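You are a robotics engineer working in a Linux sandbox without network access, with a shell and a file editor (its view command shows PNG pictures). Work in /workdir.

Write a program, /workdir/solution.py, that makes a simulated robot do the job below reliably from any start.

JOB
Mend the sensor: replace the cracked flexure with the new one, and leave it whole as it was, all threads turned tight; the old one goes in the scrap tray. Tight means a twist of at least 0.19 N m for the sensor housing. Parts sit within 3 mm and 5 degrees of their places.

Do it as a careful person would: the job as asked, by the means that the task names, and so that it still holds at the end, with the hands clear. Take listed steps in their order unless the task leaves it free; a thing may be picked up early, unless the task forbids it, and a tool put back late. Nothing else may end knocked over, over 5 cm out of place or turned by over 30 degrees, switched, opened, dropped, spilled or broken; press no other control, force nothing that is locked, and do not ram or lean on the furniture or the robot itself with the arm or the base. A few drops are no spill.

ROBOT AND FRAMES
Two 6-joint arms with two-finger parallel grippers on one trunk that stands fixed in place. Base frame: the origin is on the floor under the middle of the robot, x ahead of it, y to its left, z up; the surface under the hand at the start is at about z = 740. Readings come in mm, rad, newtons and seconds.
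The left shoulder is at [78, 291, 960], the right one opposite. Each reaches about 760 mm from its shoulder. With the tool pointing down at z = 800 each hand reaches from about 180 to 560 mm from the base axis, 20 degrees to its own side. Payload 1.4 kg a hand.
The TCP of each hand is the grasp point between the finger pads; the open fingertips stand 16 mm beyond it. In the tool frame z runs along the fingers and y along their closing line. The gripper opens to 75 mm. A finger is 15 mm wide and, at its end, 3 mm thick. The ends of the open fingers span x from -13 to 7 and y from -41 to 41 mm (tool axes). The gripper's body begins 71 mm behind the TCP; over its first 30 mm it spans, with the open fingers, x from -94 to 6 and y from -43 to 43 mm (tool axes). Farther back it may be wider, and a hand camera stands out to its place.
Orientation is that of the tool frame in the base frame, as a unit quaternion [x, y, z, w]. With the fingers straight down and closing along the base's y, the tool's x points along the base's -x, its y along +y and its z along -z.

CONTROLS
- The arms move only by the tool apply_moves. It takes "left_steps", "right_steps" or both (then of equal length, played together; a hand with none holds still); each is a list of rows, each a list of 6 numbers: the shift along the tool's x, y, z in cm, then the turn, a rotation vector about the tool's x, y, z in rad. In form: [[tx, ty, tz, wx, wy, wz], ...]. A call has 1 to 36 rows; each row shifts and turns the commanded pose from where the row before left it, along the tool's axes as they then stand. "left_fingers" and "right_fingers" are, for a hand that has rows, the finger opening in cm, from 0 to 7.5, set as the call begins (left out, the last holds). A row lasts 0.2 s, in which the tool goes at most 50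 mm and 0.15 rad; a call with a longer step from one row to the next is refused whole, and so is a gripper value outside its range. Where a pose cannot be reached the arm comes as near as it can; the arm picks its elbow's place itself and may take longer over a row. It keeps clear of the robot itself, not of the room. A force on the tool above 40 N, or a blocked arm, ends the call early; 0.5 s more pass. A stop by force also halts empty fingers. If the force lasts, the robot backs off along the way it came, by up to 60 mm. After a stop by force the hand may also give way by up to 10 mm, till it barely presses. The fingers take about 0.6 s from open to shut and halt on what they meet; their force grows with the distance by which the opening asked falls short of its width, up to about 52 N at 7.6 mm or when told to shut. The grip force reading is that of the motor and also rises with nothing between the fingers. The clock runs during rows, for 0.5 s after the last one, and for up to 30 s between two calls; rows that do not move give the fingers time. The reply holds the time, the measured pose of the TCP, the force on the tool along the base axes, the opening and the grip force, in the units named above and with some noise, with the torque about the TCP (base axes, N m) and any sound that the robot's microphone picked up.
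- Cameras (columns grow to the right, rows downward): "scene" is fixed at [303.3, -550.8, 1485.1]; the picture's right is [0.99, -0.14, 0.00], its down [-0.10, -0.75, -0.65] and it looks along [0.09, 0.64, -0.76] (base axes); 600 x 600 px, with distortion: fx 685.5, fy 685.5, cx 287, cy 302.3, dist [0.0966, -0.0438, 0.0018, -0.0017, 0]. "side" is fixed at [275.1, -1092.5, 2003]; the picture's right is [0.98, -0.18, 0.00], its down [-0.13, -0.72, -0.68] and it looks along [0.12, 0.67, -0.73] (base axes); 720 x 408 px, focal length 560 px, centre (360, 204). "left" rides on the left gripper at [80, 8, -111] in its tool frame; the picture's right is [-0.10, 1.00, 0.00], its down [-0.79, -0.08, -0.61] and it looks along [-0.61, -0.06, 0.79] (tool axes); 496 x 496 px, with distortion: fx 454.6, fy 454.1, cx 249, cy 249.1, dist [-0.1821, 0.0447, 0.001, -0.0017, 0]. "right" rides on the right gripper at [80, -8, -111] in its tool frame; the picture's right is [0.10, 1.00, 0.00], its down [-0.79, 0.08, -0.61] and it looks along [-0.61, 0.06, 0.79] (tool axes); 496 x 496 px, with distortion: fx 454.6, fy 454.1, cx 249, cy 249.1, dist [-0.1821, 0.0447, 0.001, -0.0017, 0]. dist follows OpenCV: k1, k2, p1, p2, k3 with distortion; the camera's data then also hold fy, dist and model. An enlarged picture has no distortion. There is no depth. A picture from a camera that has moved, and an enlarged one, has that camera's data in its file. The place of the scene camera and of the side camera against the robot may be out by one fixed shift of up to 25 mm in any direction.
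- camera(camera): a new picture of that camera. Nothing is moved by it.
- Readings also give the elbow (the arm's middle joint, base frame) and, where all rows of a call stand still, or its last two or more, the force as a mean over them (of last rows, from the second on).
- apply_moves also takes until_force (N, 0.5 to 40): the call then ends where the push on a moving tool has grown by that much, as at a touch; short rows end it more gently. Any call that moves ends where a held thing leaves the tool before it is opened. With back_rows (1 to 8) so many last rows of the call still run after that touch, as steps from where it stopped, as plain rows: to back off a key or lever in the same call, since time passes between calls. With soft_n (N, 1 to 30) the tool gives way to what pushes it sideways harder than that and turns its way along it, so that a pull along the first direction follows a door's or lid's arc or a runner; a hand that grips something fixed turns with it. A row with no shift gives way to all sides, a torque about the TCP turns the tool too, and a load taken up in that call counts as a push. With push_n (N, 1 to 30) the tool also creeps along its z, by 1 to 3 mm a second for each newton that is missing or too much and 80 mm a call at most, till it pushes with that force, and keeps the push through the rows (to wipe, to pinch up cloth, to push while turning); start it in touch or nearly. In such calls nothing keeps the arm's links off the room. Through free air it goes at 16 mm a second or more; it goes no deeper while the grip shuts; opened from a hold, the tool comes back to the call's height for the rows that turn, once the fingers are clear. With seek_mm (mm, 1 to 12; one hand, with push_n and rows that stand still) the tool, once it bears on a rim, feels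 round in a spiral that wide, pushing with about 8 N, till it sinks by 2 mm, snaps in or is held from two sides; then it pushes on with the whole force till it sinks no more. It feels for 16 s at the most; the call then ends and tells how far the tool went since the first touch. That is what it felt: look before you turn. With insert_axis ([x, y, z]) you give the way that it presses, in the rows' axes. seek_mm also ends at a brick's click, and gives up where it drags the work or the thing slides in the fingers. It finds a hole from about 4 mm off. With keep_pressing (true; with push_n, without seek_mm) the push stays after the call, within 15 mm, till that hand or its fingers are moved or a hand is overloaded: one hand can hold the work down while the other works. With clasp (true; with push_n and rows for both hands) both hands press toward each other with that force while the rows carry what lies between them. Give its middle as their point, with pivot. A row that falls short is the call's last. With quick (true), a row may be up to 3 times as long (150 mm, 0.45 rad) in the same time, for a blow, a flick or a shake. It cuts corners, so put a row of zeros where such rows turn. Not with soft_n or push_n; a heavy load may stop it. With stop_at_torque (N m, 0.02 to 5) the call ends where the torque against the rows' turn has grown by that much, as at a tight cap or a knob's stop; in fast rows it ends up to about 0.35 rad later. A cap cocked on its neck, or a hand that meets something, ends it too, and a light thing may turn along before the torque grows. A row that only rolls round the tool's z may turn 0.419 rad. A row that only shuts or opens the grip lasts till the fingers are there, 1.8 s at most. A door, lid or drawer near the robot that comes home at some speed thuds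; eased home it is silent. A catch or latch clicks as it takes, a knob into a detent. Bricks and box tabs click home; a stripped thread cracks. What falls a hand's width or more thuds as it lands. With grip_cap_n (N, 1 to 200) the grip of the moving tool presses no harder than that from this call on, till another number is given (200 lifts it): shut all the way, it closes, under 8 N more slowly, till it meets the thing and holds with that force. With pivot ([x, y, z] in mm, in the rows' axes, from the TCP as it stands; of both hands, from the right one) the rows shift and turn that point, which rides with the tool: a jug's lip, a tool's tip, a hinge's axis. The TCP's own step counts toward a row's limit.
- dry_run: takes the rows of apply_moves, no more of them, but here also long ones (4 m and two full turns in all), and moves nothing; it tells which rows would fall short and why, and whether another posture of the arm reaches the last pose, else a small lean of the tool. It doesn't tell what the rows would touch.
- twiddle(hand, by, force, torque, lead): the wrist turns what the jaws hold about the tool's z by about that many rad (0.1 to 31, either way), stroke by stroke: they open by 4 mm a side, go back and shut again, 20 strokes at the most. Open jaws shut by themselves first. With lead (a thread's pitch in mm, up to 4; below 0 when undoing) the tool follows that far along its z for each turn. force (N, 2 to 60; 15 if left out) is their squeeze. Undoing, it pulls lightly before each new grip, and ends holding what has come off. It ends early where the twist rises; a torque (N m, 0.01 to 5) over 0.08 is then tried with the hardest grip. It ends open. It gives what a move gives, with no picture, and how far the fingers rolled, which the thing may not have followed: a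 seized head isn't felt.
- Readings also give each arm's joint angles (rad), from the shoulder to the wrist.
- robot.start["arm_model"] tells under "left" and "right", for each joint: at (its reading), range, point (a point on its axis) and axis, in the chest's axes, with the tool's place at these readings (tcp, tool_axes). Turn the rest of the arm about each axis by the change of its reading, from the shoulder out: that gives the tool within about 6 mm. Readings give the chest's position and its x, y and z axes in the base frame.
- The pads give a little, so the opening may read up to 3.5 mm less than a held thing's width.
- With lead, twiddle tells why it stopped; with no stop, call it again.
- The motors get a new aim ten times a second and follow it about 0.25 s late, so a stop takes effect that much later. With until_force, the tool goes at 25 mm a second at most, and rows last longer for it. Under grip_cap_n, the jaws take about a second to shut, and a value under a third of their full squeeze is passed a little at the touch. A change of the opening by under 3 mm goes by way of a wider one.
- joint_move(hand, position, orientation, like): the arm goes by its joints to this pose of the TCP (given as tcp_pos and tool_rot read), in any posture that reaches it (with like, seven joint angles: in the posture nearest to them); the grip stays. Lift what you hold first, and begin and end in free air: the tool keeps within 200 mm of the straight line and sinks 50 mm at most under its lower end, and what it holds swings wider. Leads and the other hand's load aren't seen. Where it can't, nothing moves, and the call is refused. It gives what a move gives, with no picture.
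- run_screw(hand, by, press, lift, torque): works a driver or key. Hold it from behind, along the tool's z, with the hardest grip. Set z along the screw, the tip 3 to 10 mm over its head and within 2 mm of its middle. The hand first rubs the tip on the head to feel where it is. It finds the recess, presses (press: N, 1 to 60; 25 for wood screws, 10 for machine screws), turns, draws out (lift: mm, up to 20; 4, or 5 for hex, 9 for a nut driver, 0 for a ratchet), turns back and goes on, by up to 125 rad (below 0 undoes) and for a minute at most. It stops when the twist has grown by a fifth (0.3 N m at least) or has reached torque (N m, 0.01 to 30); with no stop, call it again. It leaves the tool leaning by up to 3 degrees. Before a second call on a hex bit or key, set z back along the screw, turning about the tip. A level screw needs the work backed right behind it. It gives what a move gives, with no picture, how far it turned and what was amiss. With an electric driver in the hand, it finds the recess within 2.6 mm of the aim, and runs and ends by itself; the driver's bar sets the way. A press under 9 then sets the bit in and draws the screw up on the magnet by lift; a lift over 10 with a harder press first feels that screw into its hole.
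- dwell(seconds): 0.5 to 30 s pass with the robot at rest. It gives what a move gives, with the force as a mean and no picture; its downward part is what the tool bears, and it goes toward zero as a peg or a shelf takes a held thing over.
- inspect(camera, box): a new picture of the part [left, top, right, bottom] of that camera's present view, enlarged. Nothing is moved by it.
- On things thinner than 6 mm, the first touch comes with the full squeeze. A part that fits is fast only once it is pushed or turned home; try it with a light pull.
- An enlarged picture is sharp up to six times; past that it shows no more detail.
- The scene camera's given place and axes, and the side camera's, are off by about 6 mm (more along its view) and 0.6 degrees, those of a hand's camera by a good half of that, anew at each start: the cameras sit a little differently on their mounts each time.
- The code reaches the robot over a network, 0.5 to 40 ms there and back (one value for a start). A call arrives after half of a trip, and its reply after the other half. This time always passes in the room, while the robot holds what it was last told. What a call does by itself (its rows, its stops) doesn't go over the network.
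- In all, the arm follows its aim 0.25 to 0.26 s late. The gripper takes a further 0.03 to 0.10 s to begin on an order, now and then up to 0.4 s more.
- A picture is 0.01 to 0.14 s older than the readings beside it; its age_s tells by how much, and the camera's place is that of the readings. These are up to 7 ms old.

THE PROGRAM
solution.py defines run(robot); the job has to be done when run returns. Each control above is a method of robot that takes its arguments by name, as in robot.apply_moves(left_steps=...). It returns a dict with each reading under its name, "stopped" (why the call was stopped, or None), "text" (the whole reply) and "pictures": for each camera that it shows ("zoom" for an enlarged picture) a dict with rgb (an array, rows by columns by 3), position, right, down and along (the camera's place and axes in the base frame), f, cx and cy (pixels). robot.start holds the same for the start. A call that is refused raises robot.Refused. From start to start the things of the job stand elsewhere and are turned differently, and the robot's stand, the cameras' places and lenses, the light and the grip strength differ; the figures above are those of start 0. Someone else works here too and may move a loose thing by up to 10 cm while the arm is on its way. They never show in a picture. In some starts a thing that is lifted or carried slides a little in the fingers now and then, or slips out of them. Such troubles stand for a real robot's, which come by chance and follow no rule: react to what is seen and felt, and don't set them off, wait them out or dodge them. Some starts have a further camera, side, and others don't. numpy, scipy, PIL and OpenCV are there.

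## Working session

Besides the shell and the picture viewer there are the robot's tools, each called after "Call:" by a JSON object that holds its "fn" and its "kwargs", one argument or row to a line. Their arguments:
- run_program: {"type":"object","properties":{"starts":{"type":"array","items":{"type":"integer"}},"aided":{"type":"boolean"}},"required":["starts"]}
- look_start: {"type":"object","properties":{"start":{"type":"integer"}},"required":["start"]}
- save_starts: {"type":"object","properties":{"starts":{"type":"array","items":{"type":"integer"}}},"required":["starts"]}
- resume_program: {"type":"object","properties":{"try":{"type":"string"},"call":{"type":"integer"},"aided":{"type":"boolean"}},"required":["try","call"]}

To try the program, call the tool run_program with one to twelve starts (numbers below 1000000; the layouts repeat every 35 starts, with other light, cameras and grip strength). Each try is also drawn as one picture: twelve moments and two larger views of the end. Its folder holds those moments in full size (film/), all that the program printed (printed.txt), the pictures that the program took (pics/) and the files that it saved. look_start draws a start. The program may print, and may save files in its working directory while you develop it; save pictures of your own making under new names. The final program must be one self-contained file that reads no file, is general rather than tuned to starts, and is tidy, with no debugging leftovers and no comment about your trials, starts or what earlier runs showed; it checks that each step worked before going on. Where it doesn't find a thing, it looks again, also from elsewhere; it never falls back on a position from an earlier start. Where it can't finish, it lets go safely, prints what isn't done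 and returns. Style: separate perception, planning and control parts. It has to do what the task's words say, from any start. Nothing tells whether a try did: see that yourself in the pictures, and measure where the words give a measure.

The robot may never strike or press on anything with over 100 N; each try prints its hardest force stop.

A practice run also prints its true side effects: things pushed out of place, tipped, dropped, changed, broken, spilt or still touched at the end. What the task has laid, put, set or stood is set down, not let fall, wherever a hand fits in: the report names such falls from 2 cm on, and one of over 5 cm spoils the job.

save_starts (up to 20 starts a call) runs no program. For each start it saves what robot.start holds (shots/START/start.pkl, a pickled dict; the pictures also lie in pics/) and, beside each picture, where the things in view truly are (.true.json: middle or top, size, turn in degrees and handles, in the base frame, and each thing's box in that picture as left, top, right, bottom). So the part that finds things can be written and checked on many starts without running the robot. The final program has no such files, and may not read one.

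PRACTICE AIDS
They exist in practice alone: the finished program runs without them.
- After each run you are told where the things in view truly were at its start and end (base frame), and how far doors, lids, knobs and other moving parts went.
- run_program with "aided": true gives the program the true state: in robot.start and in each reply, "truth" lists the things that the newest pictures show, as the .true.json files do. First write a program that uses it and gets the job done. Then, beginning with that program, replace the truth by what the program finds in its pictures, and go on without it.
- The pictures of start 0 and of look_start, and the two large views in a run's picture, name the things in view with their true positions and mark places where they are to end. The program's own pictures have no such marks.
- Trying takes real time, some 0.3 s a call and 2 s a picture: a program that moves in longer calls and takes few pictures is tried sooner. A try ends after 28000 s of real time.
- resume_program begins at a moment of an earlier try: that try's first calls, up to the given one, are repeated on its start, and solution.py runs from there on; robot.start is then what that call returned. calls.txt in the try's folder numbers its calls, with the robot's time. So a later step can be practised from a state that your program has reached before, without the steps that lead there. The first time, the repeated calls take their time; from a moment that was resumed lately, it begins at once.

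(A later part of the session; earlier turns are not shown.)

```bash
cd /workdir; cat src/g_job.py
```

```text
# ======================================================================== handling

GRIP, TURNING_GRIP, HARD_GRIP = 40, 28, 45  # N
TIGHT = 0.33  # N m as read: the twist asked for, the joints' friction and a reserve
NUDGES = [(0, 0), (0, 0), (1.6, 0), (-1.6, 0), (0, 1.6), (0, -1.6)]


class Fitter(Worker):
    """Takes, carries, sets down and screws the sensor's parts."""

    def grip(self, hand, pile, force):
        hand.close(force)
        if abs(hand.gap - pile.width + 0.8) > 2.5:
            gap = hand.gap
            self.planner.failed.append((hand.side, hand.pose))
            hand.open(pile.opening)
            raise Trouble(f"the fingers shut to {gap:.0f} mm, not on the {pile.name}")

    def approach(self, hand, pile, grasp, unsure=()):
        """Bring the open fingers round a pile, looking at it on the way."""
        planned, fitted = pile.T, pile not in self.bench.piles
        self.travel(hand, backed(planned @ grasp, FAR), pile.opening, [planned @ grasp])
        for back in (NEAR, 0.0, None):
            view = self.sight(hand, unsure)
            if not fitted and not self.observe(view, pile, 130 if back else 0):
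                if back is not None:
                    self.planner.failed.append((hand.side, planned @ grasp))
                    self.lose(pile)
                    raise Trouble(f"the {pile.name} is not where it was")
            change = offset(planned, pile.T)
            if norm(change[:3]) > 15 or norm(change[3:]) > 0.2:
                raise Trouble(f"the {pile.name} lies otherwise than was thought")
            if back is not None:
                hand.make_up()
                if hand.go(backed(pile.T @ grasp, back), 10 if back else 5, until_force=12):
                    self.planner.failed.append((hand.side, planned @ grasp))
                    hand.retreat(20)
                    raise Trouble(f"the fingers met something on the way to the {pile.name}")
        hand.settle(pile.T @ grasp, 1.0)
        note('at grasp', offset(pile.T @ grasp, hand.pose) * DEG)  #D

    def lose(self, pile):
        """Count each part of a pile as missing; of the hints, those near its last place stay."""
        bench, hints = self.bench, [site for site in pile.hints if apart(site.T, pile.T) < 50]
        bench.piles = [other for other in bench.piles if other is not pile]
        bench.bare &= bench.away_from(pile.T[:3, 3]) > 200
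        self.last_seen.append(pile.T[:3, 3])
        for part in pile.parts[::-1]:
            rise = part.seat - pile.foot.seat
            sites = [Site(site.kind, raised(site.T, rise), max(0, site.depth - rise)) for site in hints]
            bench.piles.append(Pile([part], None, hints=sites, fallen=True))

    def lift(self, hand, pile):
        """Take the gripped pile out of what it sits in."""
        bench = self.bench
        hand.load, hand.held = pile, centred(inv(hand.pose) @ pile.T, pile)
        pile.hints, pile.fallen, pile.misses = [Site("origin", pile.T, pile.depth)], False, 0
        bench.tower = [part for part in bench.tower if part not in pile.parts]
        bench.piles = [other for other in bench.piles if other is not pile]
        top = hand.pose[2, 3] + pile.depth + 17
        for _ in range(4):
            if not hand.shift(top - hand.pose[2, 3], 5, until_force=15):
                self.sight(hand)
                return
            hand.aim = displaced(hand.aim, offset(hand.aim, hand.reading) * [1, 1, 0, 0, 0, 0])
        raise Trouble(f"the {pile.name} does not come free")

    def fetch(self, hand, pile, grasp):
        self.use(hand)
        self.approach(hand, pile, grasp)
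        self.grip(hand, pile, GRIP)
        self.lift(hand, pile)

    def lower(self, hand, tool, beyond):
        """Go down towards the pose tool until the load bears. Returns how high over it that was."""
        for force, pace in ((8, 3), (10, 1.5), (13, 1.5), (13, 1.5), (13, 1.5)):
            before = hand.pose[2, 3]
            touched = hand.go(raised(tool, -beyond), pace, until_force=force)
            height = hand.pose[2, 3] - tool[2, 3]
            if not touched or height < 3 or (before - hand.pose[2, 3] < 2 and force > 10):
                break
        note('lowered', height, offset(tool, hand.pose) * DEG)  #D
        return height

    def bring(self, hand, site, turn):
        """Carry the load to its site and lower it until it rests there."""
        pile, snug, planned = hand.load, site.kind in ("base", "spares"), site.T

        def tool(height, nudge=(0, 0)):
            return pose([*nudge, height]) @ spun(site.T, turn) @ inv(hand.held)

        def look():
            view = self.sight(hand)
            if site.kind in ("tray", "spares"):
                on_fixture = inv(getattr(self.bench, site.kind)) @ site.T
                if not self.observe_site(view, site.kind):
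                    self.last_seen.append(site.T[:3, 3])
                    setattr(self.bench, site.kind, None)
                    raise Trouble(f"the {site.kind} is not where it was")
                site.T = getattr(self.bench, site.kind) @ on_fixture
                if apart(site.T, planned) > 20:
                    raise Trouble(f"the {site.kind} lies otherwise than was thought")
            hand.make_up()

        pile.hints.append(Site(site.kind, spun(site.T, turn), site.depth))
        inject(self, hand, backed(tool(site.depth + 12), 18))  #D
        self.travel(hand, backed(tool(site.depth + 12), 18), then=[tool(site.depth + 5), tool(-6)])
        look()
        for nudge in NUDGES if snug else NUDGES[:1]:
            hand.go(tool(site.depth + 12, nudge), 8)
            if snug:
                look()
                hand.go(tool(site.depth + 4, nudge), 4)
                hand.settle(tool(site.depth + 4, nudge), height=False)
                if self.robot.truth: self.robot.camera(camera='scene'); note('over site', truth_of(self.robot, pile, hand.pose @ hand.held), offset(tool(site.depth + 4, nudge), hand.pose) * DEG)  #D
            height = self.lower(hand, tool(0, nudge), 7 if snug else 12)
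            if height < (4.5 if snug else 7):
                return
            hand.shift(site.depth + 20 - height, 5)
        self.planner.failed.append((hand.side, tool(0)))
        pile.misses += 1
        raise Trouble(f"the {pile.name} does not go down into its place")

    def release(self, hand, depth):
        """Open the fingers where the load now rests."""
        pile, hand.load = hand.load, None
        pile.T, pile.depth = hand.pose @ hand.held, depth
        self.bench.piles.append(pile)
        hand.open(pile.opening)

    def put(self, hand, site, turn):
        """Set the load down in its site, and see that it stays there."""
        pile = hand.load
        self.bring(hand, site, turn)
        self.release(hand, site.depth)
        if site.kind == "tray":
            pile.T = at_height(levelled(pile.T, (0, 0, 0)), TABLE + TRAY_FLOOR)
        hand.retreat(45)
        further = (self.look_at(pile.T[:3, 3], 210, swing) for swing in (0.0, 0.7))
        if not any(view and self.observe(view, pile) for view in itertools.chain([self.sight(hand)], further)):
            self.lose(pile)
            raise Trouble(f"the {pile.name} is not seen where it was put")

    # ---- the housing's thread

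    def turner(self, hand, pitch, yaw):
        """The tool's pose round the housing, as far as that is now unscrewed."""
        height = HOUSING.seat + np.clip(self.bench.unscrewed * LEAD, 0, THREAD_LENGTH)
        return pose(self.bench.base[:3, 3] + height * UP) @ grasp_of(HOUSING, yaw, pitch)

    def swing(self, hand, pitch, yaw, push=0.0, held=True, **options):
        """Turn the tool round the housing to this yaw. Tells whether the twist asked for stopped it."""
        bench = self.bench
        start = yaw + wrap(yaw_of(hand.pose) - yaw) if abs(wrap(yaw_of(hand.pose) - yaw)) < 1 else self.unwound(hand)
        turns = np.linspace(0, yaw - start, int(abs(yaw - start) / 0.135) + 2)[1:]
        hand.trim = np.zeros(6)
        stopped = hand.follow([raised(self.turner(hand, pitch, start + turn), held * turn * LEAD - push) for turn in turns],
                              **options)
        if held:
            bench.unscrewed += (self.unwound(hand) if stopped else yaw) - start
        return stopped

    def unwound(self, hand):
        bearing = hand.chain.bearing(self.bench.base[:3, 3])
        return bearing + wrap(yaw_of(hand.pose) - bearing)

    def regrip(self, hand, pitch, yaw, force, look=True):
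        """Let go of the housing, turn the open fingers back to this yaw and take it again."""
        hand.open(75)
        self.swing(hand, pitch, yaw, held=False)
        if look:
            self.sight(hand, [HOUSING])
        hand.settle(self.turner(hand, pitch, yaw), 1.5)
        self.grip(hand, Pile([HOUSING], None), force)

    def reach_housing(self, hand, pitch, start, end):
        """Bring the open fingers round the housing, having seen the base from both ends of the stroke."""
        self.use(hand)
        for yaw in (end, (start + end) / 2):
            self.travel(hand, backed(self.turner(hand, pitch, yaw), FAR - 15), 75)
            self.sight(hand, [HOUSING] * (not self.bench.tight))
        grasp = grasp_of(HOUSING, start, pitch)
        pile = Pile([HOUSING], self.turner(hand, pitch, start) @ inv(grasp))
        self.approach(hand, pile, grasp, [HOUSING] * (not self.bench.tight))
        return pile

    def unscrew(self):
        """Turn the housing to the left until a light pull frees it, then lift it off."""
        bench, full = self.bench, THREAD_LENGTH / LEAD
        hand, pitch, low, high = self.planner.choose_arc(self.hands, self.busy)
        pile = self.reach_housing(hand, pitch, low, high)
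        self.grip(hand, pile, HARD_GRIP if bench.tight else TURNING_GRIP)
        bench.tight = False
        for stroke in range(24):
            nearly = bench.unscrewed + high - low > full - 2
            self.swing(hand, pitch, high, -2.5 * nearly, **({"stop_at_torque": 0.3} if nearly else {}))
            note('stroke', bench.unscrewed, hand.twist, truth_of(self.robot, pile, None, True))  #D
            if nearly:
                start = hand.pose[2, 3]
                hand.shift(13, 3, until_force=12)
                note('pull', hand.pose[2, 3] - start)  #D
                if hand.pose[2, 3] - start > 6:
                    pile.T = hand.pose @ inv(grasp_of(HOUSING, yaw_of(hand.pose), pitch))
                    pile.depth = TABLE + PIN_TOP - pile.T[2, 3]
                    return self.lift(hand, pile)
                hand.go(self.turner(hand, pitch, self.unwound(hand)))
            if bench.unscrewed > full + 12:
                break
            self.regrip(hand, pitch, low, TURNING_GRIP, stroke < 2)
        hand.open(75)
        raise Trouble("the housing does not come off its thread")

    def start_thread(self, hand):
        """Set the held housing on its thread, with the wrist wound back for the first stroke."""
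        bench, site = self.bench, self.bench.seat(HOUSING)
        _, pitch, low, high = self.planner.choose_arc([hand], hand)
        turn = self.planner.choose_site(hand, [site], (low + high) / 2)[1]
        if turn is None:
            raise Trouble("the housing cannot be brought to the base as it is held")
        self.bring(hand, site, turn)
        self.release(hand, site.depth)
        bench.tower.append(bench.piles.pop().foot)
        bench.unscrewed, bench.tight = THREAD_LENGTH / LEAD, False

    def screw(self):
        """Turn the housing to the right until it seats, then on until the twist shows it tight."""
        bench = self.bench
        hand, pitch, low, high = self.planner.choose_arc(self.hands, self.busy)
        pile = self.reach_housing(hand, pitch, high, low)
        self.grip(hand, pile, TURNING_GRIP)
        for stroke in range(24):
            stopped = self.swing(hand, pitch, low, 2.0 * (stroke < 2), stop_at_torque=0.22)
            note('stroke', bench.unscrewed, hand.twist, stopped, truth_of(self.robot, pile, None, True))  #D
            if stopped and self.tighten(hand, pitch, low, high):
                hand.open(75)
                return self.check_seat(hand)
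            if bench.unscrewed < -12:
                break
            self.regrip(hand, pitch, high, TURNING_GRIP, stroke < 2)
        hand.open(75)
        raise Trouble("the housing does not get tight")

    def check_seat(self, hand):
        """See that the tight housing has come all the way down; if not, take it off for a new start."""
        bench, pile = self.bench, Pile([HOUSING], raised(self.bench.base, HOUSING.seat))
        hand.retreat(FAR)
        seen = self.observe(self.sight(hand, [HOUSING]), pile)
        high = pile.T[2, 3] - TABLE - HOUSING.seat
        note('housing seat', seen, high, np.degrees(lean_of(pile.T)), bench.unscrewed)  #D
        if seen and high > 3.0 and bench.unscrewed > 6:
            self.unscrew()
            raise Trouble("the housing jammed before it was home")
        bench.unscrewed, bench.tight = 0.0, True

    def tighten(self, hand, pitch, low, high):
        """Turn on against the resistance that was met. Tells whether the twist stays high enough."""
        if self.unwound(hand) < low + 0.7:
            self.regrip(hand, pitch, (low + high) / 2, TURNING_GRIP, False)
        twists = []
        for _ in range(3):
            self.swing(hand, pitch, self.unwound(hand) - 0.22)
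            twists.append(hand.twist)
        note('tighten', twists, truth_of(self.robot, Pile([HOUSING], None), None, True))  #D
        return min(twists[1:]) > TIGHT


def centred(held, pile):
    """The pose of a pile in the tool's frame, with its middle drawn onto the fingers' middle."""
    return pose([0, -apply(held, (pile.foot.tip + 5) * UP)[1], 0]) @ held


# ============================================================================= job

MAX_STEPS, MAX_TROUBLES, MAX_REPEATS = 120, 16, 5


class Job(Fitter):
    """Works from the state of the bench towards the mended sensor, one checked step at a time."""

    def sites_for(self, pile):
        """Where a pile should go now; none if it is to wait on the table."""
        bench = self.bench
        if pile.foot is OLD:
            return bench.tray_sites()
        due = OLD not in bench.tower and pile.foot is MENDED[len(bench.tower)] and pile.misses < 2
        due &= not any(other is not pile and apart(other.T, bench.base) < 60 for other in bench.astray())
        due &= bench.tight or HOUSING not in bench.tower
        due &= pile.foot is STYLUS or pile.T is None or lean_of(pile.T) < ON_SIDE
        return [bench.seat(pile.foot)] if due else [bench.site("spares")] if pile.foot is STYLUS else []

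    def spots(self):
        """Free spots on the table; the hand looks round for more while there are none."""
        for x, y in ((-120, 90), (-120, -90), (90, -90), (90, 90)):
            spots = self.bench.free_spots()
            if spots and spots[0].price < 3.5:
                break
            self.look_at(apply(self.bench.base, [x, y, 0]), 300)
        return self.bench.free_spots()

    def choices(self, pile):
        """Lists of sites for a pile, the best first. Last of all it may be laid on its side, to be taken anew."""
        yield self.sites_for(pile)
        if pile.foot is STYLUS:
            yield [self.bench.site("spares")]
        spots = self.spots()
        yield spots
        if spots and len(pile.parts) == 1 and lean_of(pile.T) > ON_SIDE:
            yield self.planner.prone_sites(pile.foot, spots)

    def take(self, pile):
        """Pick up a pile or, if it is hemmed in, one that stands in its way."""
        near = [other for other in self.bench.piles if other is not pile and other.T is not None
                and apart(other.T, pile.T) < 120 and not other.depth]
        for wanted in [pile, *sorted(near, key=lambda other: apart(other.T, pile.T))]:
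            for sites in self.choices(wanted):
                hand, grasp = self.planner.choose_grasp(wanted, sites, self.busy)
                if hand:
                    return self.fetch(hand, wanted, grasp)
        if pile in self.bench.piles:
            self.lose(pile)
        raise Trouble(f"no hand can take the {pile.name}")

    def place(self, hand):
        """Bring the load to where it belongs or, failing that, to a free spot on the table."""
        bench, pile = self.bench, hand.load
        choices = (self.planner.choose_site(hand, sites) for sites in self.choices(pile))
        site, turn = next((choice for choice in choices if choice[0]), (None, None))
        if site is None:
            pile.misses += 1
            raise Trouble(f"there is no room for the {pile.name}")
        if site.kind == "base" and pile.foot is HOUSING:
            return self.start_thread(hand)
        if site.kind == "table" and not pile.hints[0].depth:  # a detour, which is not to be made over and over
            self.planner.failed.append((hand.side, spun(site.T, turn) @ inv(hand.held)))
        self.put(hand, site, turn)
        if site.kind == "base":
            miss = offset(site.T, pile.T)
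            note('seated', pile.name, miss * DEG)  #D
            if norm(miss[:2]) > 3 or abs(miss[2]) > 4.5 or lean_of(pile.T) > 0.07:
                raise Trouble(f"the {pile.name} does not sit right")
            bench.piles.remove(pile)
            bench.tower += pile.parts
            self.planner.failed.clear()
        elif pile.misses > 1 and pile.foot.pinned:
            self.lose(pile)  # its rings may not lie as was thought, so they are looked at afresh, one by one
        pile.misses = 0

    def take_off_top(self):
        bench = self.bench
        top, new, socket = bench.tower[-1], bench.pile_of(NEW), bench.site("spares")
        if top is HOUSING:
            self.spots()
            return self.unscrew()
        if top is STYLUS and self.planner.hems_in(Pile([STYLUS], socket.T), new):
            return self.take(new)
        parts = [top] if top in (STYLUS, OLD) else bench.tower[1:]
        site = bench.seat(parts[0])
        self.take(Pile(parts, site.T, site.depth))

    def scrapped(self):
        pile, tray = self.bench.pile_of(OLD), self.bench.tray
        if pile is None or pile.T is None or tray is None:
            return False
        return np.abs(apply(inv(tray), pile.T[:3, 3])[:2]).max() < 32 and pile.T[2, 3] < TABLE + TRAY_FLOOR + 8

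    def step(self):
        """Do what comes next. Tells whether anything was left to do."""
        bench, holder = self.bench, next((hand for hand in self.hands if hand.load), None)
        if self.must_search():
            self.search()
        elif holder:
            self.place(holder)
        elif bench.astray():
            self.take(bench.astray()[0])
        elif OLD in bench.tower:
            self.take_off_top()
        elif not self.scrapped():
            self.take(bench.pile_of(OLD))
        elif HOUSING in bench.tower and not bench.tight:
            self.screw()
        elif bench.tower != MENDED:
            self.take(bench.pile_of(MENDED[len(bench.tower)]))
        else:
            return False
        return True

    def recover(self):
        """After a failed step: see whether each load is still in the fingers, and how."""
        for hand in self.hands:
            if hand.load:
                snapshot(self.robot, 'recover')  #D
                try:
                    hand.play([hand.aim] * 3)
                    if hand.gap > 3 and hand.load.misses < 3:
                        self.sight(hand)
                        continue
                except Trouble:
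                    pass
                self.let_go(hand)
                snapshot(self.robot, 'lost')  #D

    def let_go(self, hand):
        """Count the load as missing. What is still in the fingers is set down by feel on a free spot."""
        pile = hand.load
        pile.T = hand.pose @ hand.held
        self.lose(pile)
        if hand.gap > 3:
            hand.held, hand.blind = inv(hand.pose) @ raised(pile.T, pile.foot.tip - pile.height), True
            try:
                site, turn = self.planner.choose_site(hand, self.spots())
                if site:
                    self.travel(hand, raised(spun(site.T, turn), 15) @ inv(hand.held))
            except Trouble as trouble:
                print(f"The {pile.name} is set down where it is: {trouble}.")
            hand.load, hand.blind = None, False
            self.lower(hand, at_height(hand.pose, TABLE + 14), 0)
            self.last_seen.append(hand.pose[:3, 3])
        hand.load = None
        hand.open(pile.opening)
        hand.retreat(50)

    def undone(self):
        """What is still missing of the job, in words."""
        if self.bench is None or OLD in self.bench.tower:
            return ["the cracked flexure is still in the sensor"]
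        left = [f"the {part.name} is not fitted" for part in MENDED if part not in self.bench.tower]
        left += ["the housing is not tight"] * (not self.bench.tight)
        return left + ["the cracked flexure is not in the scrap tray"] * (not self.scrapped())

    def work(self):
        if not self.bench:  #D
            self.find_sensor()  #D
        self.find_sensor()  #F
        troubles, shaken = collections.Counter(), False
        for _ in range(MAX_STEPS):
            try:
                if shaken:
                    self.recover()
                shaken = False
                note('=== STEP', [p.name for p in self.bench.tower], [(p.name, None if p.T is None else p.T[:3, 3].round(1)) for p in self.bench.piles], [h.load and h.load.name for h in self.hands]); checkpoint(self, CALLS[0])  #D
                if not self.step():
                    return
            except Trouble as trouble:
                note('!!! TROUBLE', trouble)  #D
                troubles[str(trouble)] += trouble.weight
                if sum(troubles.values()) > MAX_TROUBLES or troubles[str(trouble)] > MAX_REPEATS:
                    raise
                print(f"Trying again: {trouble}.")
                shaken = True
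        raise Trouble("too many steps")

    def withdraw(self):
        for hand in self.hands:
            try:
                if hand.load:
                    self.let_go(hand)
                self.rest(hand)
            except Trouble as trouble:
                print(f"The {hand.side} hand stays where it is: {trouble}.")


def run(robot):
    robot = Counted(robot)  #D
    job = Job(robot) if not RESUME else resumed(robot)  #D
    job = Job(robot)  #F
    try:
        job.work()
        print("The sensor is mended and the cracked flexure lies in the scrap tray.")
    except Trouble as trouble:
        print(f"Given up: {trouble}. Not done: {'; '.join(job.undone())}.")
    job.withdraw()
    note('END')  #D
```

```bash
cd /workdir; cat src/c_vision.py
```

```text
# ====================================================================== perception

class View:
    """A picture with its lens; place is the camera's pose in the work frame."""

    def __init__(self, picture):
        self.rgb = np.asarray(picture["rgb"])
        self.size = np.array(self.rgb.shape[1::-1])
        axes = np.array([picture["right"], picture["down"], picture["along"]], float).T
        self.place = pose(picture["position"], rot(rotvec(axes)))
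        self.focal = np.array([picture["f"], picture.get("fy", picture["f"])], float)
        self.centre = np.array([picture["cx"], picture["cy"]], float) - 0.5
        self.dist = np.array(picture.get("dist", [0] * 5), float)
        self.image = balanced(cv2.GaussianBlur(np.sqrt(self.rgb.astype(np.float32) / 255), (0, 0), 0.7))
        self.ground = np.median(self.image[:self.size[1] // 2:4, ::4], (0, 1))
        self.blocked = np.zeros(self.rgb.shape[:2], np.uint8)

    def pixels(self, Q):
        """Pixels of points in the camera's frame."""
        depth = np.maximum(Q[..., 2], 1e-3)
        x, y = Q[..., 0] / depth, Q[..., 1] / depth
        r = np.minimum(x * x + y * y, 1.2)
        k1, k2, p1, p2, k3 = self.dist
        gain = 1 + r * (k1 + r * (k2 + r * k3))
        bent = [x * gain + 2 * p1 * x * y + p2 * (r + 2 * x * x), y * gain + p1 * (r + 2 * y * y) + 2 * p2 * x * y]
        return np.clip(np.stack(bent, -1) * self.focal + self.centre, -2e4, 2e4)

    def project(self, points):
        """Pixels of points in the work frame."""
        return self.pixels(apply(inv(self.place), points))

    def shows(self, uv):
        """Which pixels lie in the picture and are not blocked."""
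        inside = (uv > 3).all(-1) & (uv < self.size - 4).all(-1)
        ij = np.clip(np.round(uv), 0, self.size - 1).astype(int)
        return inside & (self.blocked[ij[..., 1], ij[..., 0]] == 0)

    def block(self, points):
        """Rule out the part of the picture that a convex body with these corners covers."""
        cv2.fillConvexPoly(self.blocked, cv2.convexHull(self.project(points).astype(np.int32)), 1)

    def without(self, bodies):
        """The same view with these bodies blocked too, as far as they lie ahead of the camera."""
        view = copy.copy(self)
        view.blocked = self.blocked.copy()
        for points in bodies:
            if apply(inv(self.place), points)[:, 2].min() > 20:
                view.block(points)
        return view

    def aim_at(self, z):
        """The point at height z in the middle of the picture's upper half."""
        way = self.place[:3, :3] @ [0, -0.15, 1]
        return self.place[:3, 3] + way * (z - self.place[2, 3]) / min(way[2], -0.5)

    def sample(self, uv):
        uv = uv.astype(np.float32)
        return cv2.remap(self.image, uv[..., 0], uv[..., 1], cv2.INTER_LINEAR, borderMode=cv2.BORDER_REPLICATE)

    def from_above(self, centre, half, step):
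        """The level through centre, redrawn as seen from above: its points, their colours, which are seen."""
        ticks = np.arange(-(half // step), half // step + 1) * step
        points = np.stack(np.meshgrid(ticks, ticks, [0], indexing="ij"), -1)[:, :, 0] + np.asarray(centre, float)
        uv = self.project(points)
        return points, self.sample(uv), self.shows(uv)

    def edge_near(self, uv, normals, polarity, reach):
        """Distance along each normal to the best edge, and that edge's contrast."""
        count = int(np.ceil(reach * 2)) + 3
        steps = np.arange(-count, count + 1) * 0.5
        grid, along = uv[:, None] + steps[None, :, None] * normals[:, None], normals[:, None, ::-1] * [-1, 1]
        profile = sum(self.sample(grid + a * along) for a in (-1.5, 0, 1.5)) / 3
        slope, steps = profile[:, 2:] - profile[:, :-2], steps[1:-1]
        size = np.where(slope.sum(2) * polarity[:, None] < 0, 0, np.linalg.norm(slope, axis=2) / np.sqrt(3))
        peak = np.zeros(size.shape, bool)
        peak[:, 1:-1] = (size[:, 1:-1] >= size[:, :-2]) & (size[:, 1:-1] > size[:, 2:])
        best = np.argmax(peak * size * np.exp(-(steps / reach) ** 2), 1).clip(1, len(steps) - 2)
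        rows = np.arange(len(best))
        a, b, c = size[rows, best - 1], size[rows, best], size[rows, best + 1]
        between = np.clip(0.25 * (a - c) / np.minimum(a - 2 * b + c, -1e-9), -0.5, 0.5)
        return steps[best] + between, b * peak[rows, best]


# ---- edge models: each maps the eye, in the model's frame, to edge points, their outward
# normals and their polarity (1: brighter outside, 0: either)

def edge_set(groups):
    """Join groups of (points, normals, polarity, which of them count)."""
    return (np.vstack([P[keep] for P, _, _, keep in groups]), np.vstack([N[keep] for _, N, _, keep in groups]),
            np.concatenate([np.full(int(keep.sum()), float(sign)) for _, _, sign, keep in groups]))


def round_model(solids, marks=(), screens=(), boxes=()):
    """Cylinders with marks on them; screens hide edges, boxes are dark against the table."""
    rims = {}
    for solid in solids:
        for z in solid.rims():
            rims.setdefault((round(solid.radius / 2 - 0.1), round(z)), round_mark(solid.radius - 0.05, z, solid.xy))
    level, out = joined([*rims.values(), *marks])

    def model(eye):
        P, N = joined([(level, across(level, out, eye)), *(solid.sides(eye) for solid in solids)])
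        groups = [(P, N, 0, in_sight(P, eye, solids, -0.45) & in_sight(P, eye, screens, 0.2))]
        for box in boxes:
            P, N = box.outline(eye)
            others = [*solids, *screens, *(b for b in boxes if b is not box)]
            groups.append((P, N, 1, in_sight(P, eye, others, 1.5, np.inf)))
        return edge_set(groups)
    return model


def base_model(tower, unsure=()):
    """The base with the parts on it; the unsure ones only hide what lies behind them."""
    sure = [part for part in tower if part not in unsure]
    screens = [Cylinder(solid.radius + 1, solid.low, solid.high + 6) for solid in stacked(list(unsure), 0)[0]]
    solids, marks = stacked(sure, 0) if HOUSING not in unsure else ([], [])
    return round_model([COLLAR, *([] if HOUSING in tower else PINS), *solids], marks, [BOSS, *screens], PLATE)


FINGER_EDGES = [((3.9, 0, 16), (-3.5, 0, 16), 5, (0, -1, 0)), ((-6.2, 0, 14.8), (-20.9, 0, -2.4), 16, (0, -1, 0)),
                ((6, 3.27, 12.9), (6, 7.3, -9.2), 12, (0, 1, 0)), ((5.6, 0.8, 16.2), (5.8, 1.8, 16.4), 3, (0, 0, 1))]
FINGER_HULLS = [[(7, -0.5, 17.5), (-6, -0.5, 17.5), (7, 3.6, 17.5), (7, 9, -13), (7, -0.5, -13), (-31, -0.5, -13)],
                [(7, 8.5, -11), (7, -0.5, -11), (-29, -0.5, -11), (7, 33, -62), (7, -0.5, -62), (-72, -0.5, -62)]]
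PALM = [(x, y, z) for x in (-90, 8) for y in (-50, 50) for z in (-62, -70)]


def on_finger(points, gap, side):
    return (np.asarray(points, float) + [0, gap / 2, 0]) * [1, side, 1]


def finger_model(gap):
    def model(eye):
        groups = []
        for side, (a, b, count, out) in itertools.product((-1, 1), FINGER_EDGES):
            P = on_finger(np.linspace(a, b, count), gap, side)
            N = unit(np.cross(P[-1] - P[0], P - eye))
            groups.append((P, N * np.sign(N @ (np.array(out) * [1, side, 1]))[:, None], 1, np.ones(count, bool)))
        return edge_set(groups)
    return model


def block_gripper(view, tool, gap):
    for side, hull in itertools.product((-1, 1), FINGER_HULLS):
        view.block(apply(tool, on_finger(hull, gap, side)))
    view.block(apply(tool, PALM))


# ---- fitting a model to a picture

def spread(*deviations):
    return np.diag(np.square(deviations))


def turned(doubt, R):
    """The covariance of three shifts and three turns, in the axes that R leads to."""
    axes = np.kron(np.eye(2), R)
    return axes @ doubt @ axes.T


class Fit:
    """Pose T of a model in the work frame, found by drawing its edges onto the picture's.

    The guess holds with the covariance doubt (three shifts, three turns about the point pivot,
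    in the model's axes). share tells how many of the edges in view were found.
    """

    def __init__(self, view, model, guess, doubt, reaches, pivot=(0, 0, 0), start=np.zeros(6)):
        pivot, prior, camera = np.array(pivot, float), np.linalg.inv(doubt), inv(view.place)
        self.T, self.share, self.count, self.cov = self.stepped(guess, start, pivot), 0.0, 0, doubt
        slack = max(0.8, 0.33 * view.focal[0] / max(50.0, norm(apply(camera @ guess, pivot))))
        for reach in np.array(reaches) * slack / 0.8:
            P, uv, normals, polarity = self.edges(view, model)
            if len(P) < 12:
                return
            shift, contrast = view.edge_near(uv, normals, polarity, reach)
            found, trust = uv + shift[:, None] * normals, np.clip((contrast - 0.004) / 0.016, 0, 1)
            for scale in np.maximum(reach * np.array([0.5, 0.4, 0.3]), 0.6 * slack):
                local = camera @ self.T
                Q = apply(local, P)
                uv = view.pixels(Q)
                miss = ((found - uv) * normals).sum(1)
                G = ((view.pixels(Q + 0.01 * local[:3, :3].T[:, None]) - uv) * normals).sum(2).T / 0.01
                J, weight = np.c_[G, np.cross(P - pivot, G)], trust / (1 + (miss / scale) ** 2) ** 2 / scale ** 2
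                drift = inv(guess) @ self.T
                H = J.T @ (J * weight[:, None]) + prior
                pull = prior @ np.r_[apply(drift, pivot) - pivot, rotvec(drift[:3, :3])]
                self.T = self.stepped(self.T, np.linalg.solve(H, J.T @ (weight * miss) - pull), pivot)
        good = (np.abs(((found - view.project(apply(self.T, P))) * normals).sum(1)) < 1.3 * slack) & (trust > 0.15)
        self.points, self.good = P, good
        if pull @ doubt @ pull < 30:
            self.share, self.count, self.cov = good.mean(), int(good.sum()), np.linalg.inv(H)

    @staticmethod
    def stepped(T, step, pivot):
        return T @ pose(step[:3] + pivot, rot(step[3:])) @ pose(-pivot)

    def holds(self, share, count):
        return self.share >= share and self.count >= count

    @property
    def merit(self):
        return self.count * self.share ** 2

    def edges(self, view, model):
        local = inv(view.place) @ self.T
        P, N, polarity = model(inv(local)[:3, 3])
        Q, M = apply(local, P), N @ local[:3, :3].T
        uv = view.pixels(Q)
        normals = unit(view.pixels(Q + 0.1 * unit(np.cross(M, Q))) - uv)[:, ::-1] * [1, -1]
        normals *= np.sign(((view.pixels(Q + 0.1 * M) - uv) * normals).sum(1))[:, None]
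        seen = view.shows(uv) & (Q[:, 2] > 10)
        return P[seen], uv[seen], normals[seen], polarity[seen]


NARROW, WIDE = (4, 3, 2, 1.5, 1.5), (14, 10, 7, 5, 3, 2, 1.5, 1.5)


def best_of(fits):
    return max(fits, key=lambda fit: fit.merit, default=None)


def best_fit(view, model, guess, doubt, pivot=(0, 0, 0), tries=8, enough=0.85, credit=lambda T: 1.0):
    """Fit from the guess and from poses scattered round it, until one explains the picture well.

    credit rates a pose by other signs than the edges.
    """
    rng, best = np.random.default_rng(0), None
    scattered = ((WIDE[1:], 0.7 * rng.multivariate_normal(np.zeros(6), doubt)) for _ in range(tries))
    for reaches, start in [(NARROW, np.zeros(6)), (WIDE, np.zeros(6)), *scattered]:
        if start.any() and best.share > enough:
            break
        fit = Fit(view, model, guess, doubt, reaches, pivot, start)
        fit.share *= credit(fit.T)
        best = best_of([best or fit, fit])
    return best


def fit_mount(view, mount, gap):
    """The tool as its own camera sees it, from the outline of the open fingers."""
    doubt, tool = spread(4, 4, 4, 0.003, 0.003, 0.003), view.place @ inv(mount)
    return best_of([Fit(view, finger_model(gap), tool, doubt, WIDE[2:], mount[:3, 3], np.r_[shift, 0, 0, 0])
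                    for shift in itertools.product((-5, 0, 5), (-4, 0, 4), (-4, 4))])


# ---- colours

TABLE_HUES = (0.12, -0.19)


def hues(colours):
    """log(red / green) and log(blue / green)."""
    level = np.log(colours ** 2 + 0.008)
    return level[..., 0] - level[..., 1], level[..., 2] - level[..., 1]


def balanced(image):
    """The picture without its colour cast, which the table shows."""
    red, blue = hues(image)
    table = (np.abs(red - TABLE_HUES[0]) < 0.3) & (np.abs(blue - TABLE_HUES[1]) < 0.3) & (image.mean(2) > 0.45)
    if table.mean() < 0.05:
        return image
    cast = np.array([np.median(red[table]) - TABLE_HUES[0], 0, np.median(blue[table]) - TABLE_HUES[1]])
    return image * np.exp(-cast / 2).astype(np.float32)


def coloured(view, colours, name):
    """Which colours from the view are of this kind."""
    red, blue = hues(colours)
    kinds = {"red": red > 0.65, "blue": (red < -0.2) & (blue > 0.1), "green": (red < -0.12) & (blue <= 0.1),
             "warm": (red > 0.12) & (red <= 0.65) & (blue < -0.38)}
    kinds["plain"] = ~np.any(list(kinds.values()), 0)
    kinds["pale"] = kinds["plain"] & (colours.mean(-1) > 0.6 * view.ground.mean())
    kinds["ruby"] = kinds["red"] | ((red > 0.4) & ~kinds["warm"])  # so small that it mixes with what is round it
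    return kinds[name]


def colour_share(view, points, name):
    uv = view.project(points)
    uv = uv[view.shows(uv)]
    return coloured(view, view.sample(uv[None])[0], name).mean() if len(uv) > 3 else np.nan


def skin(part, eye):
    """Points of a part that show its colour from eye, in its own frame."""
    if part is STYLUS:
        points = RUBY.centre + 2.0 * RUBY.sides(eye)[1]
        seen = in_sight(points, eye, part.solids[:-1], 0.4)
        return points[seen] if seen.any() else points
    ends = [circle(part.body.radius - 2.5, 40) + z * UP for z in (0, part.height) if part.pinned or z == 0]
    points = np.vstack([circle(part.body.radius, 60) + part.middle, *ends])
    return points[in_sight(points, eye, part.solids, -0.45)]


def colours_match(view, pile, T):
    """Whether each part of the pile shows its colour, were the pile at T."""
    eye = apply(inv(T), view.place[:3, 3])
    if pile.foot is STYLUS:
        shaft = apply(T, np.outer(np.arange(36, 80, 2), UP))
        return likeness(view, STYLUS, T) > 0.85 and colour_share(view, shaft, "plain") > 0.5
    for part in pile.parts:
        rise = (part.seat - pile.foot.seat) * UP
        points = skin(part, eye - rise) + rise
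        if colour_share(view, apply(T, points[in_sight(points, eye, pile.solids, -0.45)]), part.colour) < 0.25:
            return False
    if pile.foot is HOUSING:
        return lid_matches(view, T, eye)
    return abs(unit(eye - pile.foot.middle)[2]) > 0.25  # seen edge-on, a ring looks like any block


def striking(view, colours, name):
    """Which colours are of this kind and unlike the table's."""
    return coloured(view, colours, name) & (np.linalg.norm(colours - view.ground, axis=-1) > 0.07)


def likeness(view, part, T):
    """From 0 to 1: how much more the part's colour shows on it than just outside its outline, were it at T."""
    def share(points):
        uv = view.project(apply(T, points))
        return striking(view, view.sample(uv[None])[0], part.colour)[view.shows(uv)].sum() / max(view.shows(uv).sum(), 4)

    eye, solid = apply(inv(T), view.place[:3, 3]), RUBY if part is STYLUS else part.body
    P, N = RUBY.sides(eye) if part is STYLUS else round_model([solid])(eye)[:2]
    outside = P + 2.5 * N
    return 0.5 + (share(skin(part, eye)) - share(outside[in_sight(outside, eye, [solid], 1.0, np.inf)])) / 2


def lid_matches(view, T, eye):
    """Whether an end of the housing shows, and is pale if it is the lid, or blue or dark if it is the mouth."""
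    lid = eye[2] > HOUSING.middle[2]
    face = circle(17, 24) + lid * HOUSING.height * UP
    uv = view.project(apply(T, face))
    if unit(eye - face.mean(0))[2] * (1 if lid else -1) < 0.15 or view.shows(uv).sum() < 8:
        return False
    colours = view.sample(uv[view.shows(uv)][None])[0]
    pale = (hues(colours)[0] > -0.3) & (colours.mean(1) > 0.3)
    return (pale == lid).mean() > 0.7


# ---- finding things from a rough idea of where they are

def peaks(score, count, spacing):
    """Indices of the highest, well separated values in a stack of maps."""
    top, found = score.max(0), []
    for _ in range(count):
        i, j = np.unravel_index(np.argmax(top), top.shape)
        found.append((int(np.argmax(score[:, i, j])), i, j, top[i, j]))
        top[max(0, i - spacing):i + spacing, max(0, j - spacing):j + spacing] = -np.inf
    return found


def match_outline(view, mark, centre, half, yaws=(0.0,), step=1.0, count=4):
    """Places and yaws near centre at which the picture has edges like the level outline mark."""
    (P, out), centre = mark, np.array(centre, float)
    pad, bins = int(np.abs(P[:, :2]).max() * 1.42 / step) + 2, 12
    points, colours, seen = view.from_above(centre + P[0, 2] * UP, half + pad * step, step)
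    slopes = np.stack([cv2.Sobel(colours, cv2.CV_32F, k, 1 - k) for k in (0, 1)], -1) / 8
    slopes = np.take_along_axis(slopes, np.linalg.norm(slopes, axis=3).argmax(2)[..., None, None], 2)[:, :, 0]
    size, angle = np.linalg.norm(slopes, axis=2), np.arctan2(slopes[..., 1], slopes[..., 0])
    size = size / (size + 0.012) * cv2.erode(seen.astype(np.uint8), np.ones((3, 3)))
    maps = [cv2.GaussianBlur((size * np.cos(2 * (angle - k * np.pi / bins))).astype(np.float32), (0, 0), 0.6)
            for k in range(bins)]
    maps = [(m + cv2.dilate(m, np.ones((3, 3)))) / 2 for m in maps]
    width = len(points) - 2 * pad
    score = np.zeros((len(yaws), width, width), np.float32)
    for k, yaw in enumerate(yaws):
        cells = np.round(P @ rot(yaw * UP).T / step).astype(int) + pad
        kinds = np.round((np.arctan2(out[:, 1], out[:, 0]) + yaw) * bins / np.pi).astype(int) % bins
        for (i, j, _), kind in zip(cells, kinds):
            score[k] += maps[kind][i:i + width, j:j + width]
    return [(upright([*points[i + pad, j + pad, :2], centre[2]], yaws[k]), value / len(P))
            for k, i, j, value in peaks(score, count, int(6 / step) + 1) if value / len(P) > 0.08]


def match_patch(view, colour, size, z, centre, half, step=3.0):
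    """Pose on the table of a rectangle of this colour near centre, and how well it matches."""
    points, colours, seen = view.from_above([*centre[:2], z], half + max(size), step)
    votes = np.where(coloured(view, colours, colour), 1, -1).astype(np.float32) * seen
    ticks = np.arange(-int(norm(size) / step) - 5, int(norm(size) / step) + 6) * step
    cells = np.stack(np.meshgrid(ticks, ticks, indexing="ij"), -1)
    yaws, score = np.arange(0, np.pi / 2 if size[0] == size[1] else np.pi, np.pi / 36), []
    for yaw in yaws:
        excess = (np.abs(cells @ rot(yaw * UP)[:2, :2]) - size).max(-1)
        kernel = np.where(excess < 0, 1, np.where(excess < 15, -1, 0)).astype(np.float32)
        score.append(cv2.filter2D(votes, -1, kernel / np.abs(kernel).sum(), borderType=cv2.BORDER_CONSTANT))
    k, i, j, value = peaks(np.array(score), 1, 1)[0]
    return upright([*points[i, j, :2], TABLE], yaws[k]), value


def find_base(view, tower, yaws, unsure=()):
    """The sensor's base anywhere in the picture, though the camera's place is only roughly known."""
    points, colours, seen = view.from_above([*view.aim_at(TABLE)[:2], TABLE + 12], 380, 4.0)
    if not seen.any():
        return None
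    light = colours.mean(2)
    dark = cv2.blur(((light < 0.8 * np.median(light[seen])) & seen).astype(np.float32), (25, 25))
    around = cv2.blur(((light < 0.8 * np.median(light[seen])) & seen).astype(np.float32), (45, 45))
    model, fits = base_model(tower, unsure), []
    for _, i, j, _ in peaks((dark - around)[None], 3, 20):
        found = [match for dz in (-14, 0, 14) for match in match_outline(
            view, polygon_mark(PLATE_OUTLINE, 8, 4), slid(view, points[i, j], TABLE + dz), 56, yaws, 2.0, 1)]
        for T, _ in sorted(found, key=lambda match: -match[1])[:2]:
            fits.append(best_fit(view, model, T, spread(6, 6, 10, 0.06, 0.06, 0.06), tries=5))
        if fits and best_of(fits).share > 0.8 and best_of(fits).count > 150:
            break
    return best_of(fits)


def slid(view, point, z):
    """The point at height z on the same line of sight."""
    eye = view.place[:3, 3]
    return eye + (point - eye) * (z - eye[2]) / (point[2] - eye[2])


def screens_of(pile, depth):
    """What hides the foot of a pile that sits so deep in its place."""
    return [Cylinder(SOCKET.radius, 0, depth)] if pile.foot is STYLUS and depth else []


def fit_pile(view, pile, T, doubt, screens=(), tries=6):
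    """Refine the pose T of a pile; doubt is given in the work frame's axes.

    In a stack, the gauge board's green band tells the rings' edges apart.
    """
    def credit(T):
        if GAUGE not in pile.parts or len(pile.parts) == 1:
            return 1.0
        out, height = circle(1.0, 40), GAUGE.seat - pile.foot.seat
        out = out[out @ unit(apply(inv(T), view.place[:3, 3])) > 0.25]
        band = np.vstack([out * GAUGE.body.radius + (height + z) * UP for z in (3, 9)])
        return 0.55 + 0.6 * np.nan_to_num(colour_share(view, apply(T, band), "green"), nan=0.75)

    model = round_model(pile.solids, pile.marks, screens)
    return best_fit(view, model, T, turned(doubt, T[:3, :3].T), pile.foot.middle, tries, credit=credit)


def find_standing(view, pile, centre, half, lean, yaw):
    """Fits of a pile that stands within half of centre, its yaw given as near to yaw as its symmetry lets."""
    top = pile.parts[-1]
    face, rise = top.body, top.seat - pile.foot.seat
    rim = round_mark(face.radius - 0.2, face.high + rise)
    pattern = joined([rim, *((P + rise * UP, out) for P, out in top.marks if P[0, 2] > 0)])
    yaws = yaw + np.arange(-12, 12) * np.pi / 24 if top.pinned else (yaw,)
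    for rough, _ in match_outline(view, rim if top.pinned else pattern, centre, half, count=3 if half < 60 else 8):
        for T, _ in match_outline(view, pattern, rough[:3, 3], 3, yaws, count=1):
            crosswise = spun(T, wrap(yaw_of(T) + np.pi / 2 - yaw, np.pi) + yaw - yaw_of(T))
            for guess in [T, crosswise] if top.pinned else [T, top.overturned(T)] if top is HOUSING else [T]:
                if colours_match(view, pile, guess):
                    yield fit_pile(view, pile, guess, spread(4, 4, 5, lean, lean, 0.1), tries=2)


def find_lying(view, pile, centre, half):
    """Fits of a part that lies on its side or leans, tried in all directions round each patch of its colour."""
    part = pile.foot
    size, count, lean = (5, 48, 0.05) if part is STYLUS else (35, 8, 0.2) if part.pinned else (35, 24, 0.05)
    leaning = [pose(z * UP) @ part.tilted(angle) for z, angle in ((18, 0.4), (27, 0.8), (30, 1.15)) if part.pinned]
    points, colours, seen = view.from_above([*centre[:2], TABLE + part.body.radius], half, 1.5)
    votes = (striking(view, colours, part.colour) & seen).astype(np.float32)
    too_wide = cv2.morphologyEx(votes, cv2.MORPH_OPEN, np.ones((2 * size + 5, 2 * size + 5)))
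    votes *= 1 - cv2.dilate(too_wide, np.ones((15, 15)))
    score = cv2.blur(votes, (size, size)) - cv2.blur(votes, (3 * size, 3 * size))
    for _, i, j, value in peaks(score[None], 3, 2 * size):
        rough = []
        for stance, turn in itertools.product([part.prone, *leaning], range(count * (value > 0.2))):
            T = upright([*points[i, j, :2], TABLE], turn * 2 * np.pi / count) @ stance
            spot = apply(T, skin(part, apply(inv(T), view.place[:3, 3])).mean(0))
            T = pose(slid(view, points[i, j], spot[2]) - spot) @ T
            rough.append(fit_pile(view, pile, T, spread(7, 7, 5, lean, lean, 4 / count), tries=0))
        rough = ranked(view, part, [fit for fit in rough if colours_match(view, pile, fit.T)])
        for fit, turn in itertools.product(rough[:3], np.arange(6 if part.pinned else 1) * np.pi / 6):
            yield fit_pile(view, pile, spun(fit.T, turn), spread(4, 4, 5, 0.12, 0.12, 0.12), tries=4 * (turn == 0))


def ranked(view, part, fits):
    return sorted(fits, key=lambda fit: -fit.merit * likeness(view, part, fit.T) ** 4)


def right_way_up(view, pile, fit):
    """The fit of a fallen gauge board, turned over if the face in view bears no gauges."""
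    gauges = np.array([[*corners.mean(0), GAUGE.height] for corners in GAUGES])
    if pile.foot is GAUGE and colour_share(view, apply(fit.T, gauges), "green") > 0.7:
        return fit_pile(view, pile, GAUGE.overturned(fit.T), spread(1, 1, 2, 0.03, 0.03, 0.03), tries=0)
    return fit


def find_pile(view, pile, centre, half, yaw=0.0):
    """A pile within half of centre; a fallen one may also lie on other parts, lean on them or lie on its side."""
    fits, heights = [], (2, 13, 24) if pile.fallen and pile.foot.pinned else (2,)

    def candidates():
        for z in heights:
            yield from find_standing(view, pile, [*centre[:2], TABLE + z], half, 0.1 + 0.05 * pile.fallen, yaw)
        if pile.fallen and not any(fit.holds(0.78, 60) for fit in fits):
            yield from find_lying(view, pile, centre, half)

    for fit in candidates():
        if colours_match(view, pile, fit.T) and -12 < apply(fit.T, pile.hull())[:, 2].min() - TABLE < 35:
            fits.append(fit)
            if fit.holds(0.85, 60):
                break
    return right_way_up(view, pile, ranked(view, pile.foot, fits)[0]) if fits else None


def fit_spares(view, T, strict=False):
    """Refine the spares board's pose. Its socket must fit if it is in view, and be in view if strict."""
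    model = round_model([SOCKET], [round_mark(SOCKET_BORE, SOCKET.high, SOCKET.xy)], boxes=[SPARES])
    fit = best_fit(view, model, T, spread(4, 4, 3, 0.015, 0.015, 0.05), np.r_[SOCKET.xy, SOCKET.high], 4, 0.78)
    if fit.share:
        socket = fit.good[fit.points[:, 2] > SPARES.top + 2]
        fit.share *= socket.sum() >= (25 if strict else min(25, 0.4 * len(socket) - 6))
    return fit


def fit_tray(view, T):
    """Refine the tray's pose by the outline of its red against the table."""
    box, stencil = Box((-55, -55, 0), (55, 55, TRAY_WALL), 1.0), copy.copy(view)
    red = cv2.morphologyEx(np.clip(hues(view.image)[0], 0.35, 0.85), cv2.MORPH_CLOSE, np.ones((15, 15)))
    stencil.image = cv2.merge([cv2.GaussianBlur(1 - red, (0, 0), 1.0)] * 3)

    def model(eye):
        P, N = box.outline(eye)
        return edge_set([(P, N, 1, np.abs(P[:, :2]).min(1) < 44)])
    doubt = spread(8, 8, 3, 0.015, 0.015, 0.08)
    fit = best_of([Fit(stencil, model, T, doubt, reaches) for reaches in (WIDE, (45, 30, 20, *WIDE))])
    if not colour_share(view, apply(fit.T, circle(42, 40) + TRAY_FLOOR * UP), "red") > 0.6:
        fit.share = 0.0
    return fit


def bare_table(view, base, half, step):
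    """Which cells of a grid round the base the picture shows as plain, empty table.

    Plain patches that lie wholly far behind the base belong to the leaflet.
    """
    points, colours, seen = view.from_above(base[:3, 3], half, step)
    colours = cv2.GaussianBlur(colours, (0, 0), 0.6)
    (red, blue), light = hues(colours), np.log(colours.mean(2) + 1e-3)
    beige = seen & (red > 0.02) & (red < 0.4) & (blue < -0.08) & (blue > -0.42)
    if beige.sum() < 100:
        return beige & False
    alike = np.hypot(red - np.median(red[beige]), blue - np.median(blue[beige])) < 0.1
    smooth = cv2.morphologyEx(light, cv2.MORPH_GRADIENT, np.ones((3, 3))) < 0.08
    plain = seen & alike & smooth & (light > np.median(light[beige]) - 0.3)
    patches = cv2.connectedComponents(plain.astype(np.uint8), connectivity=4)[1]
    return np.isin(patches, patches[plain & (apply(inv(base), points)[..., 0] < 140)])
```

```bash
cd /workdir; cat solution.py | tail -80; cat runs/032_start59/printed.txt | head -60; cat dev/ed.py dev/lg.sh dev/tr.sh
```

```text
import numpy as np, time, cv2
def shot(robot):
    im=np.asarray(robot.camera(camera='right')['pictures']['right']['rgb']).astype(float)
    red=np.clip(im[...,0]/(im[...,1]+10)-1.5,0,0.3); red[:, :]=cv2.GaussianBlur(red,(0,0),1.5); col=red[:,200:330].max(1); ys=np.nonzero(col>0.15)[0]
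    return ys.max() if len(ys) else -1
def run(robot):
    time.sleep(2)
    q=np.array(robot.start['right_joint angles']); print(q)
    from scipy.spatial.transform import Rotation
    R=Rotation.from_quat(robot.start['right_tool_rot']).as_matrix(); way=R.T@np.array([-.93,-.36,0])
    for dist,n in ((6,2),(-6,2),(6,4),(-6,4),(6,8),(-6,8),(6,4),(9,3),(-9,3),(9,6),(-9,6)):
        t0=robot.dwell(seconds=0.5)['time_s']
        r=robot.apply_moves(right_steps=[[*(way*dist/n),0,0,0]]*n+[[0]*6]); q2=np.array(r['right_joint angles']); ys=[]
        for k in range(4): ys.append(int(shot(robot))); time.sleep(0.25 if k<2 else 1)
        print(dist,n,'t %.1f'%(r['time_s']-t0),'dq',(q2-q).round(2),'elbow',q2[3],'F',r['right_force'],ys); q=q2
[ 0.318  1.285  0.     0.407  1.058  1.525 -0.136]
6 2 t 1.3 dq [ 0.   -0.46  0.    0.83 -0.57  0.01 -0.03] elbow 1.239 F [1.5, 1.4, 11.0] [272, 279, 282, 263]
-6 2 t 1.1 dq [-0.    0.44  0.   -0.78  0.54 -0.01  0.03] elbow 0.459 F [10.5, 3.4, -1.1] [194, 170, 147, 211]
6 4 t 1.5 dq [ 0.   -0.44  0.    0.77 -0.56 -0.   -0.05] elbow 1.23 F [2.3, 3.1, 12.8] [272, 280, 283, 268]
-6 4 t 1.5 dq [ 0.    0.42  0.   -0.74  0.55  0.01  0.05] elbow 0.485 F [10.3, 4.1, -1.5] [189, 166, 173, 246]
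6 8 t 2.4 dq [-0.01 -0.4   0.    0.76 -0.44 -0.02 -0.02] elbow 1.25 F [-3.6, -0.7, -0.7] [286, 285, 270, 270]
-6 8 t 2.4 dq [ 0.01  0.4   0.   -0.77  0.44  0.01  0.02] elbow 0.48 F [10.8, 3.2, 0.0] [188, 178, 203, 251]
6 4 t 1.5 dq [-0.   -0.42  0.    0.75 -0.53 -0.   -0.04] elbow 1.234 F [1.5, 2.3, 6.6] [279, 282, 285, 263]
9 3 t 1.3 dq [-0.01 -0.3   0.    0.56 -0.11 -0.01  0.02] elbow 1.799 F [4.4, 2.3, -1.3] [299, 300, 300, 300]
-9 3 t 1.3 dq [ 0.01  0.29  0.   -0.56  0.52  0.04  0.07] elbow 1.234 F [-19.4, -4.2, 22.3] [362, 362, 362, 362]
9 6 t 1.9 dq [-0.01 -0.29  0.    0.57 -0.5  -0.03 -0.05] elbow 1.801 F [3.7, 1.4, 0.5] [307, 307, 307, 307]
-9 6 t 2.0 dq [ 0.01  0.29  0.   -0.56  0.51  0.03  0.05] elbow 1.241 F [-20.5, -3.9, 23.8] [366, 366, 366, 366]
A,B,C,D,E,F,G,Z=['/workdir/src/'+n+'.py' for n in ('a_geometry','b_parts','c_vision','d_control','e_planning','f_scout','g_job','z_debug')]
def sub(f,a,b,n=1):
    s=open(f).read(); assert s.count(a)>=1,(f,a); assert n==0 or s.count(a)==1,('many',f,a); open(f,'w').write(s.replace(a,b))
def between(f,a,b,new):
    s=open(f).read(); i=s.index(a); j=s.index(b,i+1); open(f,'w').write(s[:i]+new+s[j:])
#!/bin/bash
# lg.sh run_start [from] [to]
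awk -v a=${2:-0} -v b=${3:-99999} '{n=substr($1,2)+0; if (n>=a && n<=b) print}' /workdir/runs/$1/log.txt | grep -v -E "learn|mount|clue|  base|head pan|viewpoint|SNAP" | sed -e 's/brass spacer + gauge board + pressure ring/STACK/g' -e "s/ [0-9]*s [0-9]*\]/]/" -e "s/cracked flexure/OLD/g; s/new flexure/NEW/g; s/brass spacer/S/g; s/gauge board/G/g; s/pressure ring/C/g; s/  */ /g" -e "s/'cracked flexure', 'brass spacer', 'gauge board', 'pressure ring'/OLD+3/" | cut -c1-${W:-210}
#!/bin/bash
awk -v a=${2:-0} -v b=${3:-99999} '{n=substr($1,2)+0; if (n>=a && n<=b) print}' /workdir/runs/$1/trace.txt | sed -e 's/stopped in row/row/' -e 's/the force on the tool changed by as much as was asked.*/TOUCH/' | cut -c1-${W:-230}
```

```bash
cd /workdir; cat > solution.py <<'EOF'
import numpy as np, time, cv2
def shot(robot):
    im=np.asarray(robot.camera(camera='right')['pictures']['right']['rgb']).astype(float)
    red=np.clip(im[...,0]/(im[...,1]+10)-1.5,0,0.3); red[:, :]=cv2.GaussianBlur(red,(0,0),1.5); col=red[:,200:330].max(1); ys=np.nonzero(col>0.15)[0]
    return ys.max() if len(ys) else -1
def run(robot):
    time.sleep(2)
    q=np.array(robot.start['right_joint angles']); print(q)
    from scipy.spatial.transform import Rotation
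    R=Rotation.from_quat(robot.start['right_tool_rot']).as_matrix(); way=R.T@np.array([-.93,-.36,0])
    for dist,n in ((6,4),(-6,30),(6,30),(-3,2),(3,2),(-4.5,2),(4.5,2),(-5.3,2),(5.3,2),(-6,2),(1.5,1),(-1.5,1)):
        t0=robot.dwell(seconds=0.5)['time_s']
        r=robot.apply_moves(right_steps=[[*(way*dist/n),0,0,0]]*n+[[0]*6]); q2=np.array(r['right_joint angles']); ys=[]
        for k in range(5): ys.append(int(shot(robot))); time.sleep((0.5,0.5,1,1.5,0)[k])
        r2=robot.dwell(seconds=0.5)
        print(dist,n,'t %.1f'%(r['time_s']-t0),'dq',(q2-q).round(2),'elbow',q2[3],ys,'later dq',(np.array(r2['right_joint angles'])-q2).round(3), 'dt %.1f'%(r2['time_s']-r['time_s'])); q=q2
EOF
```

```text
(no output)
```

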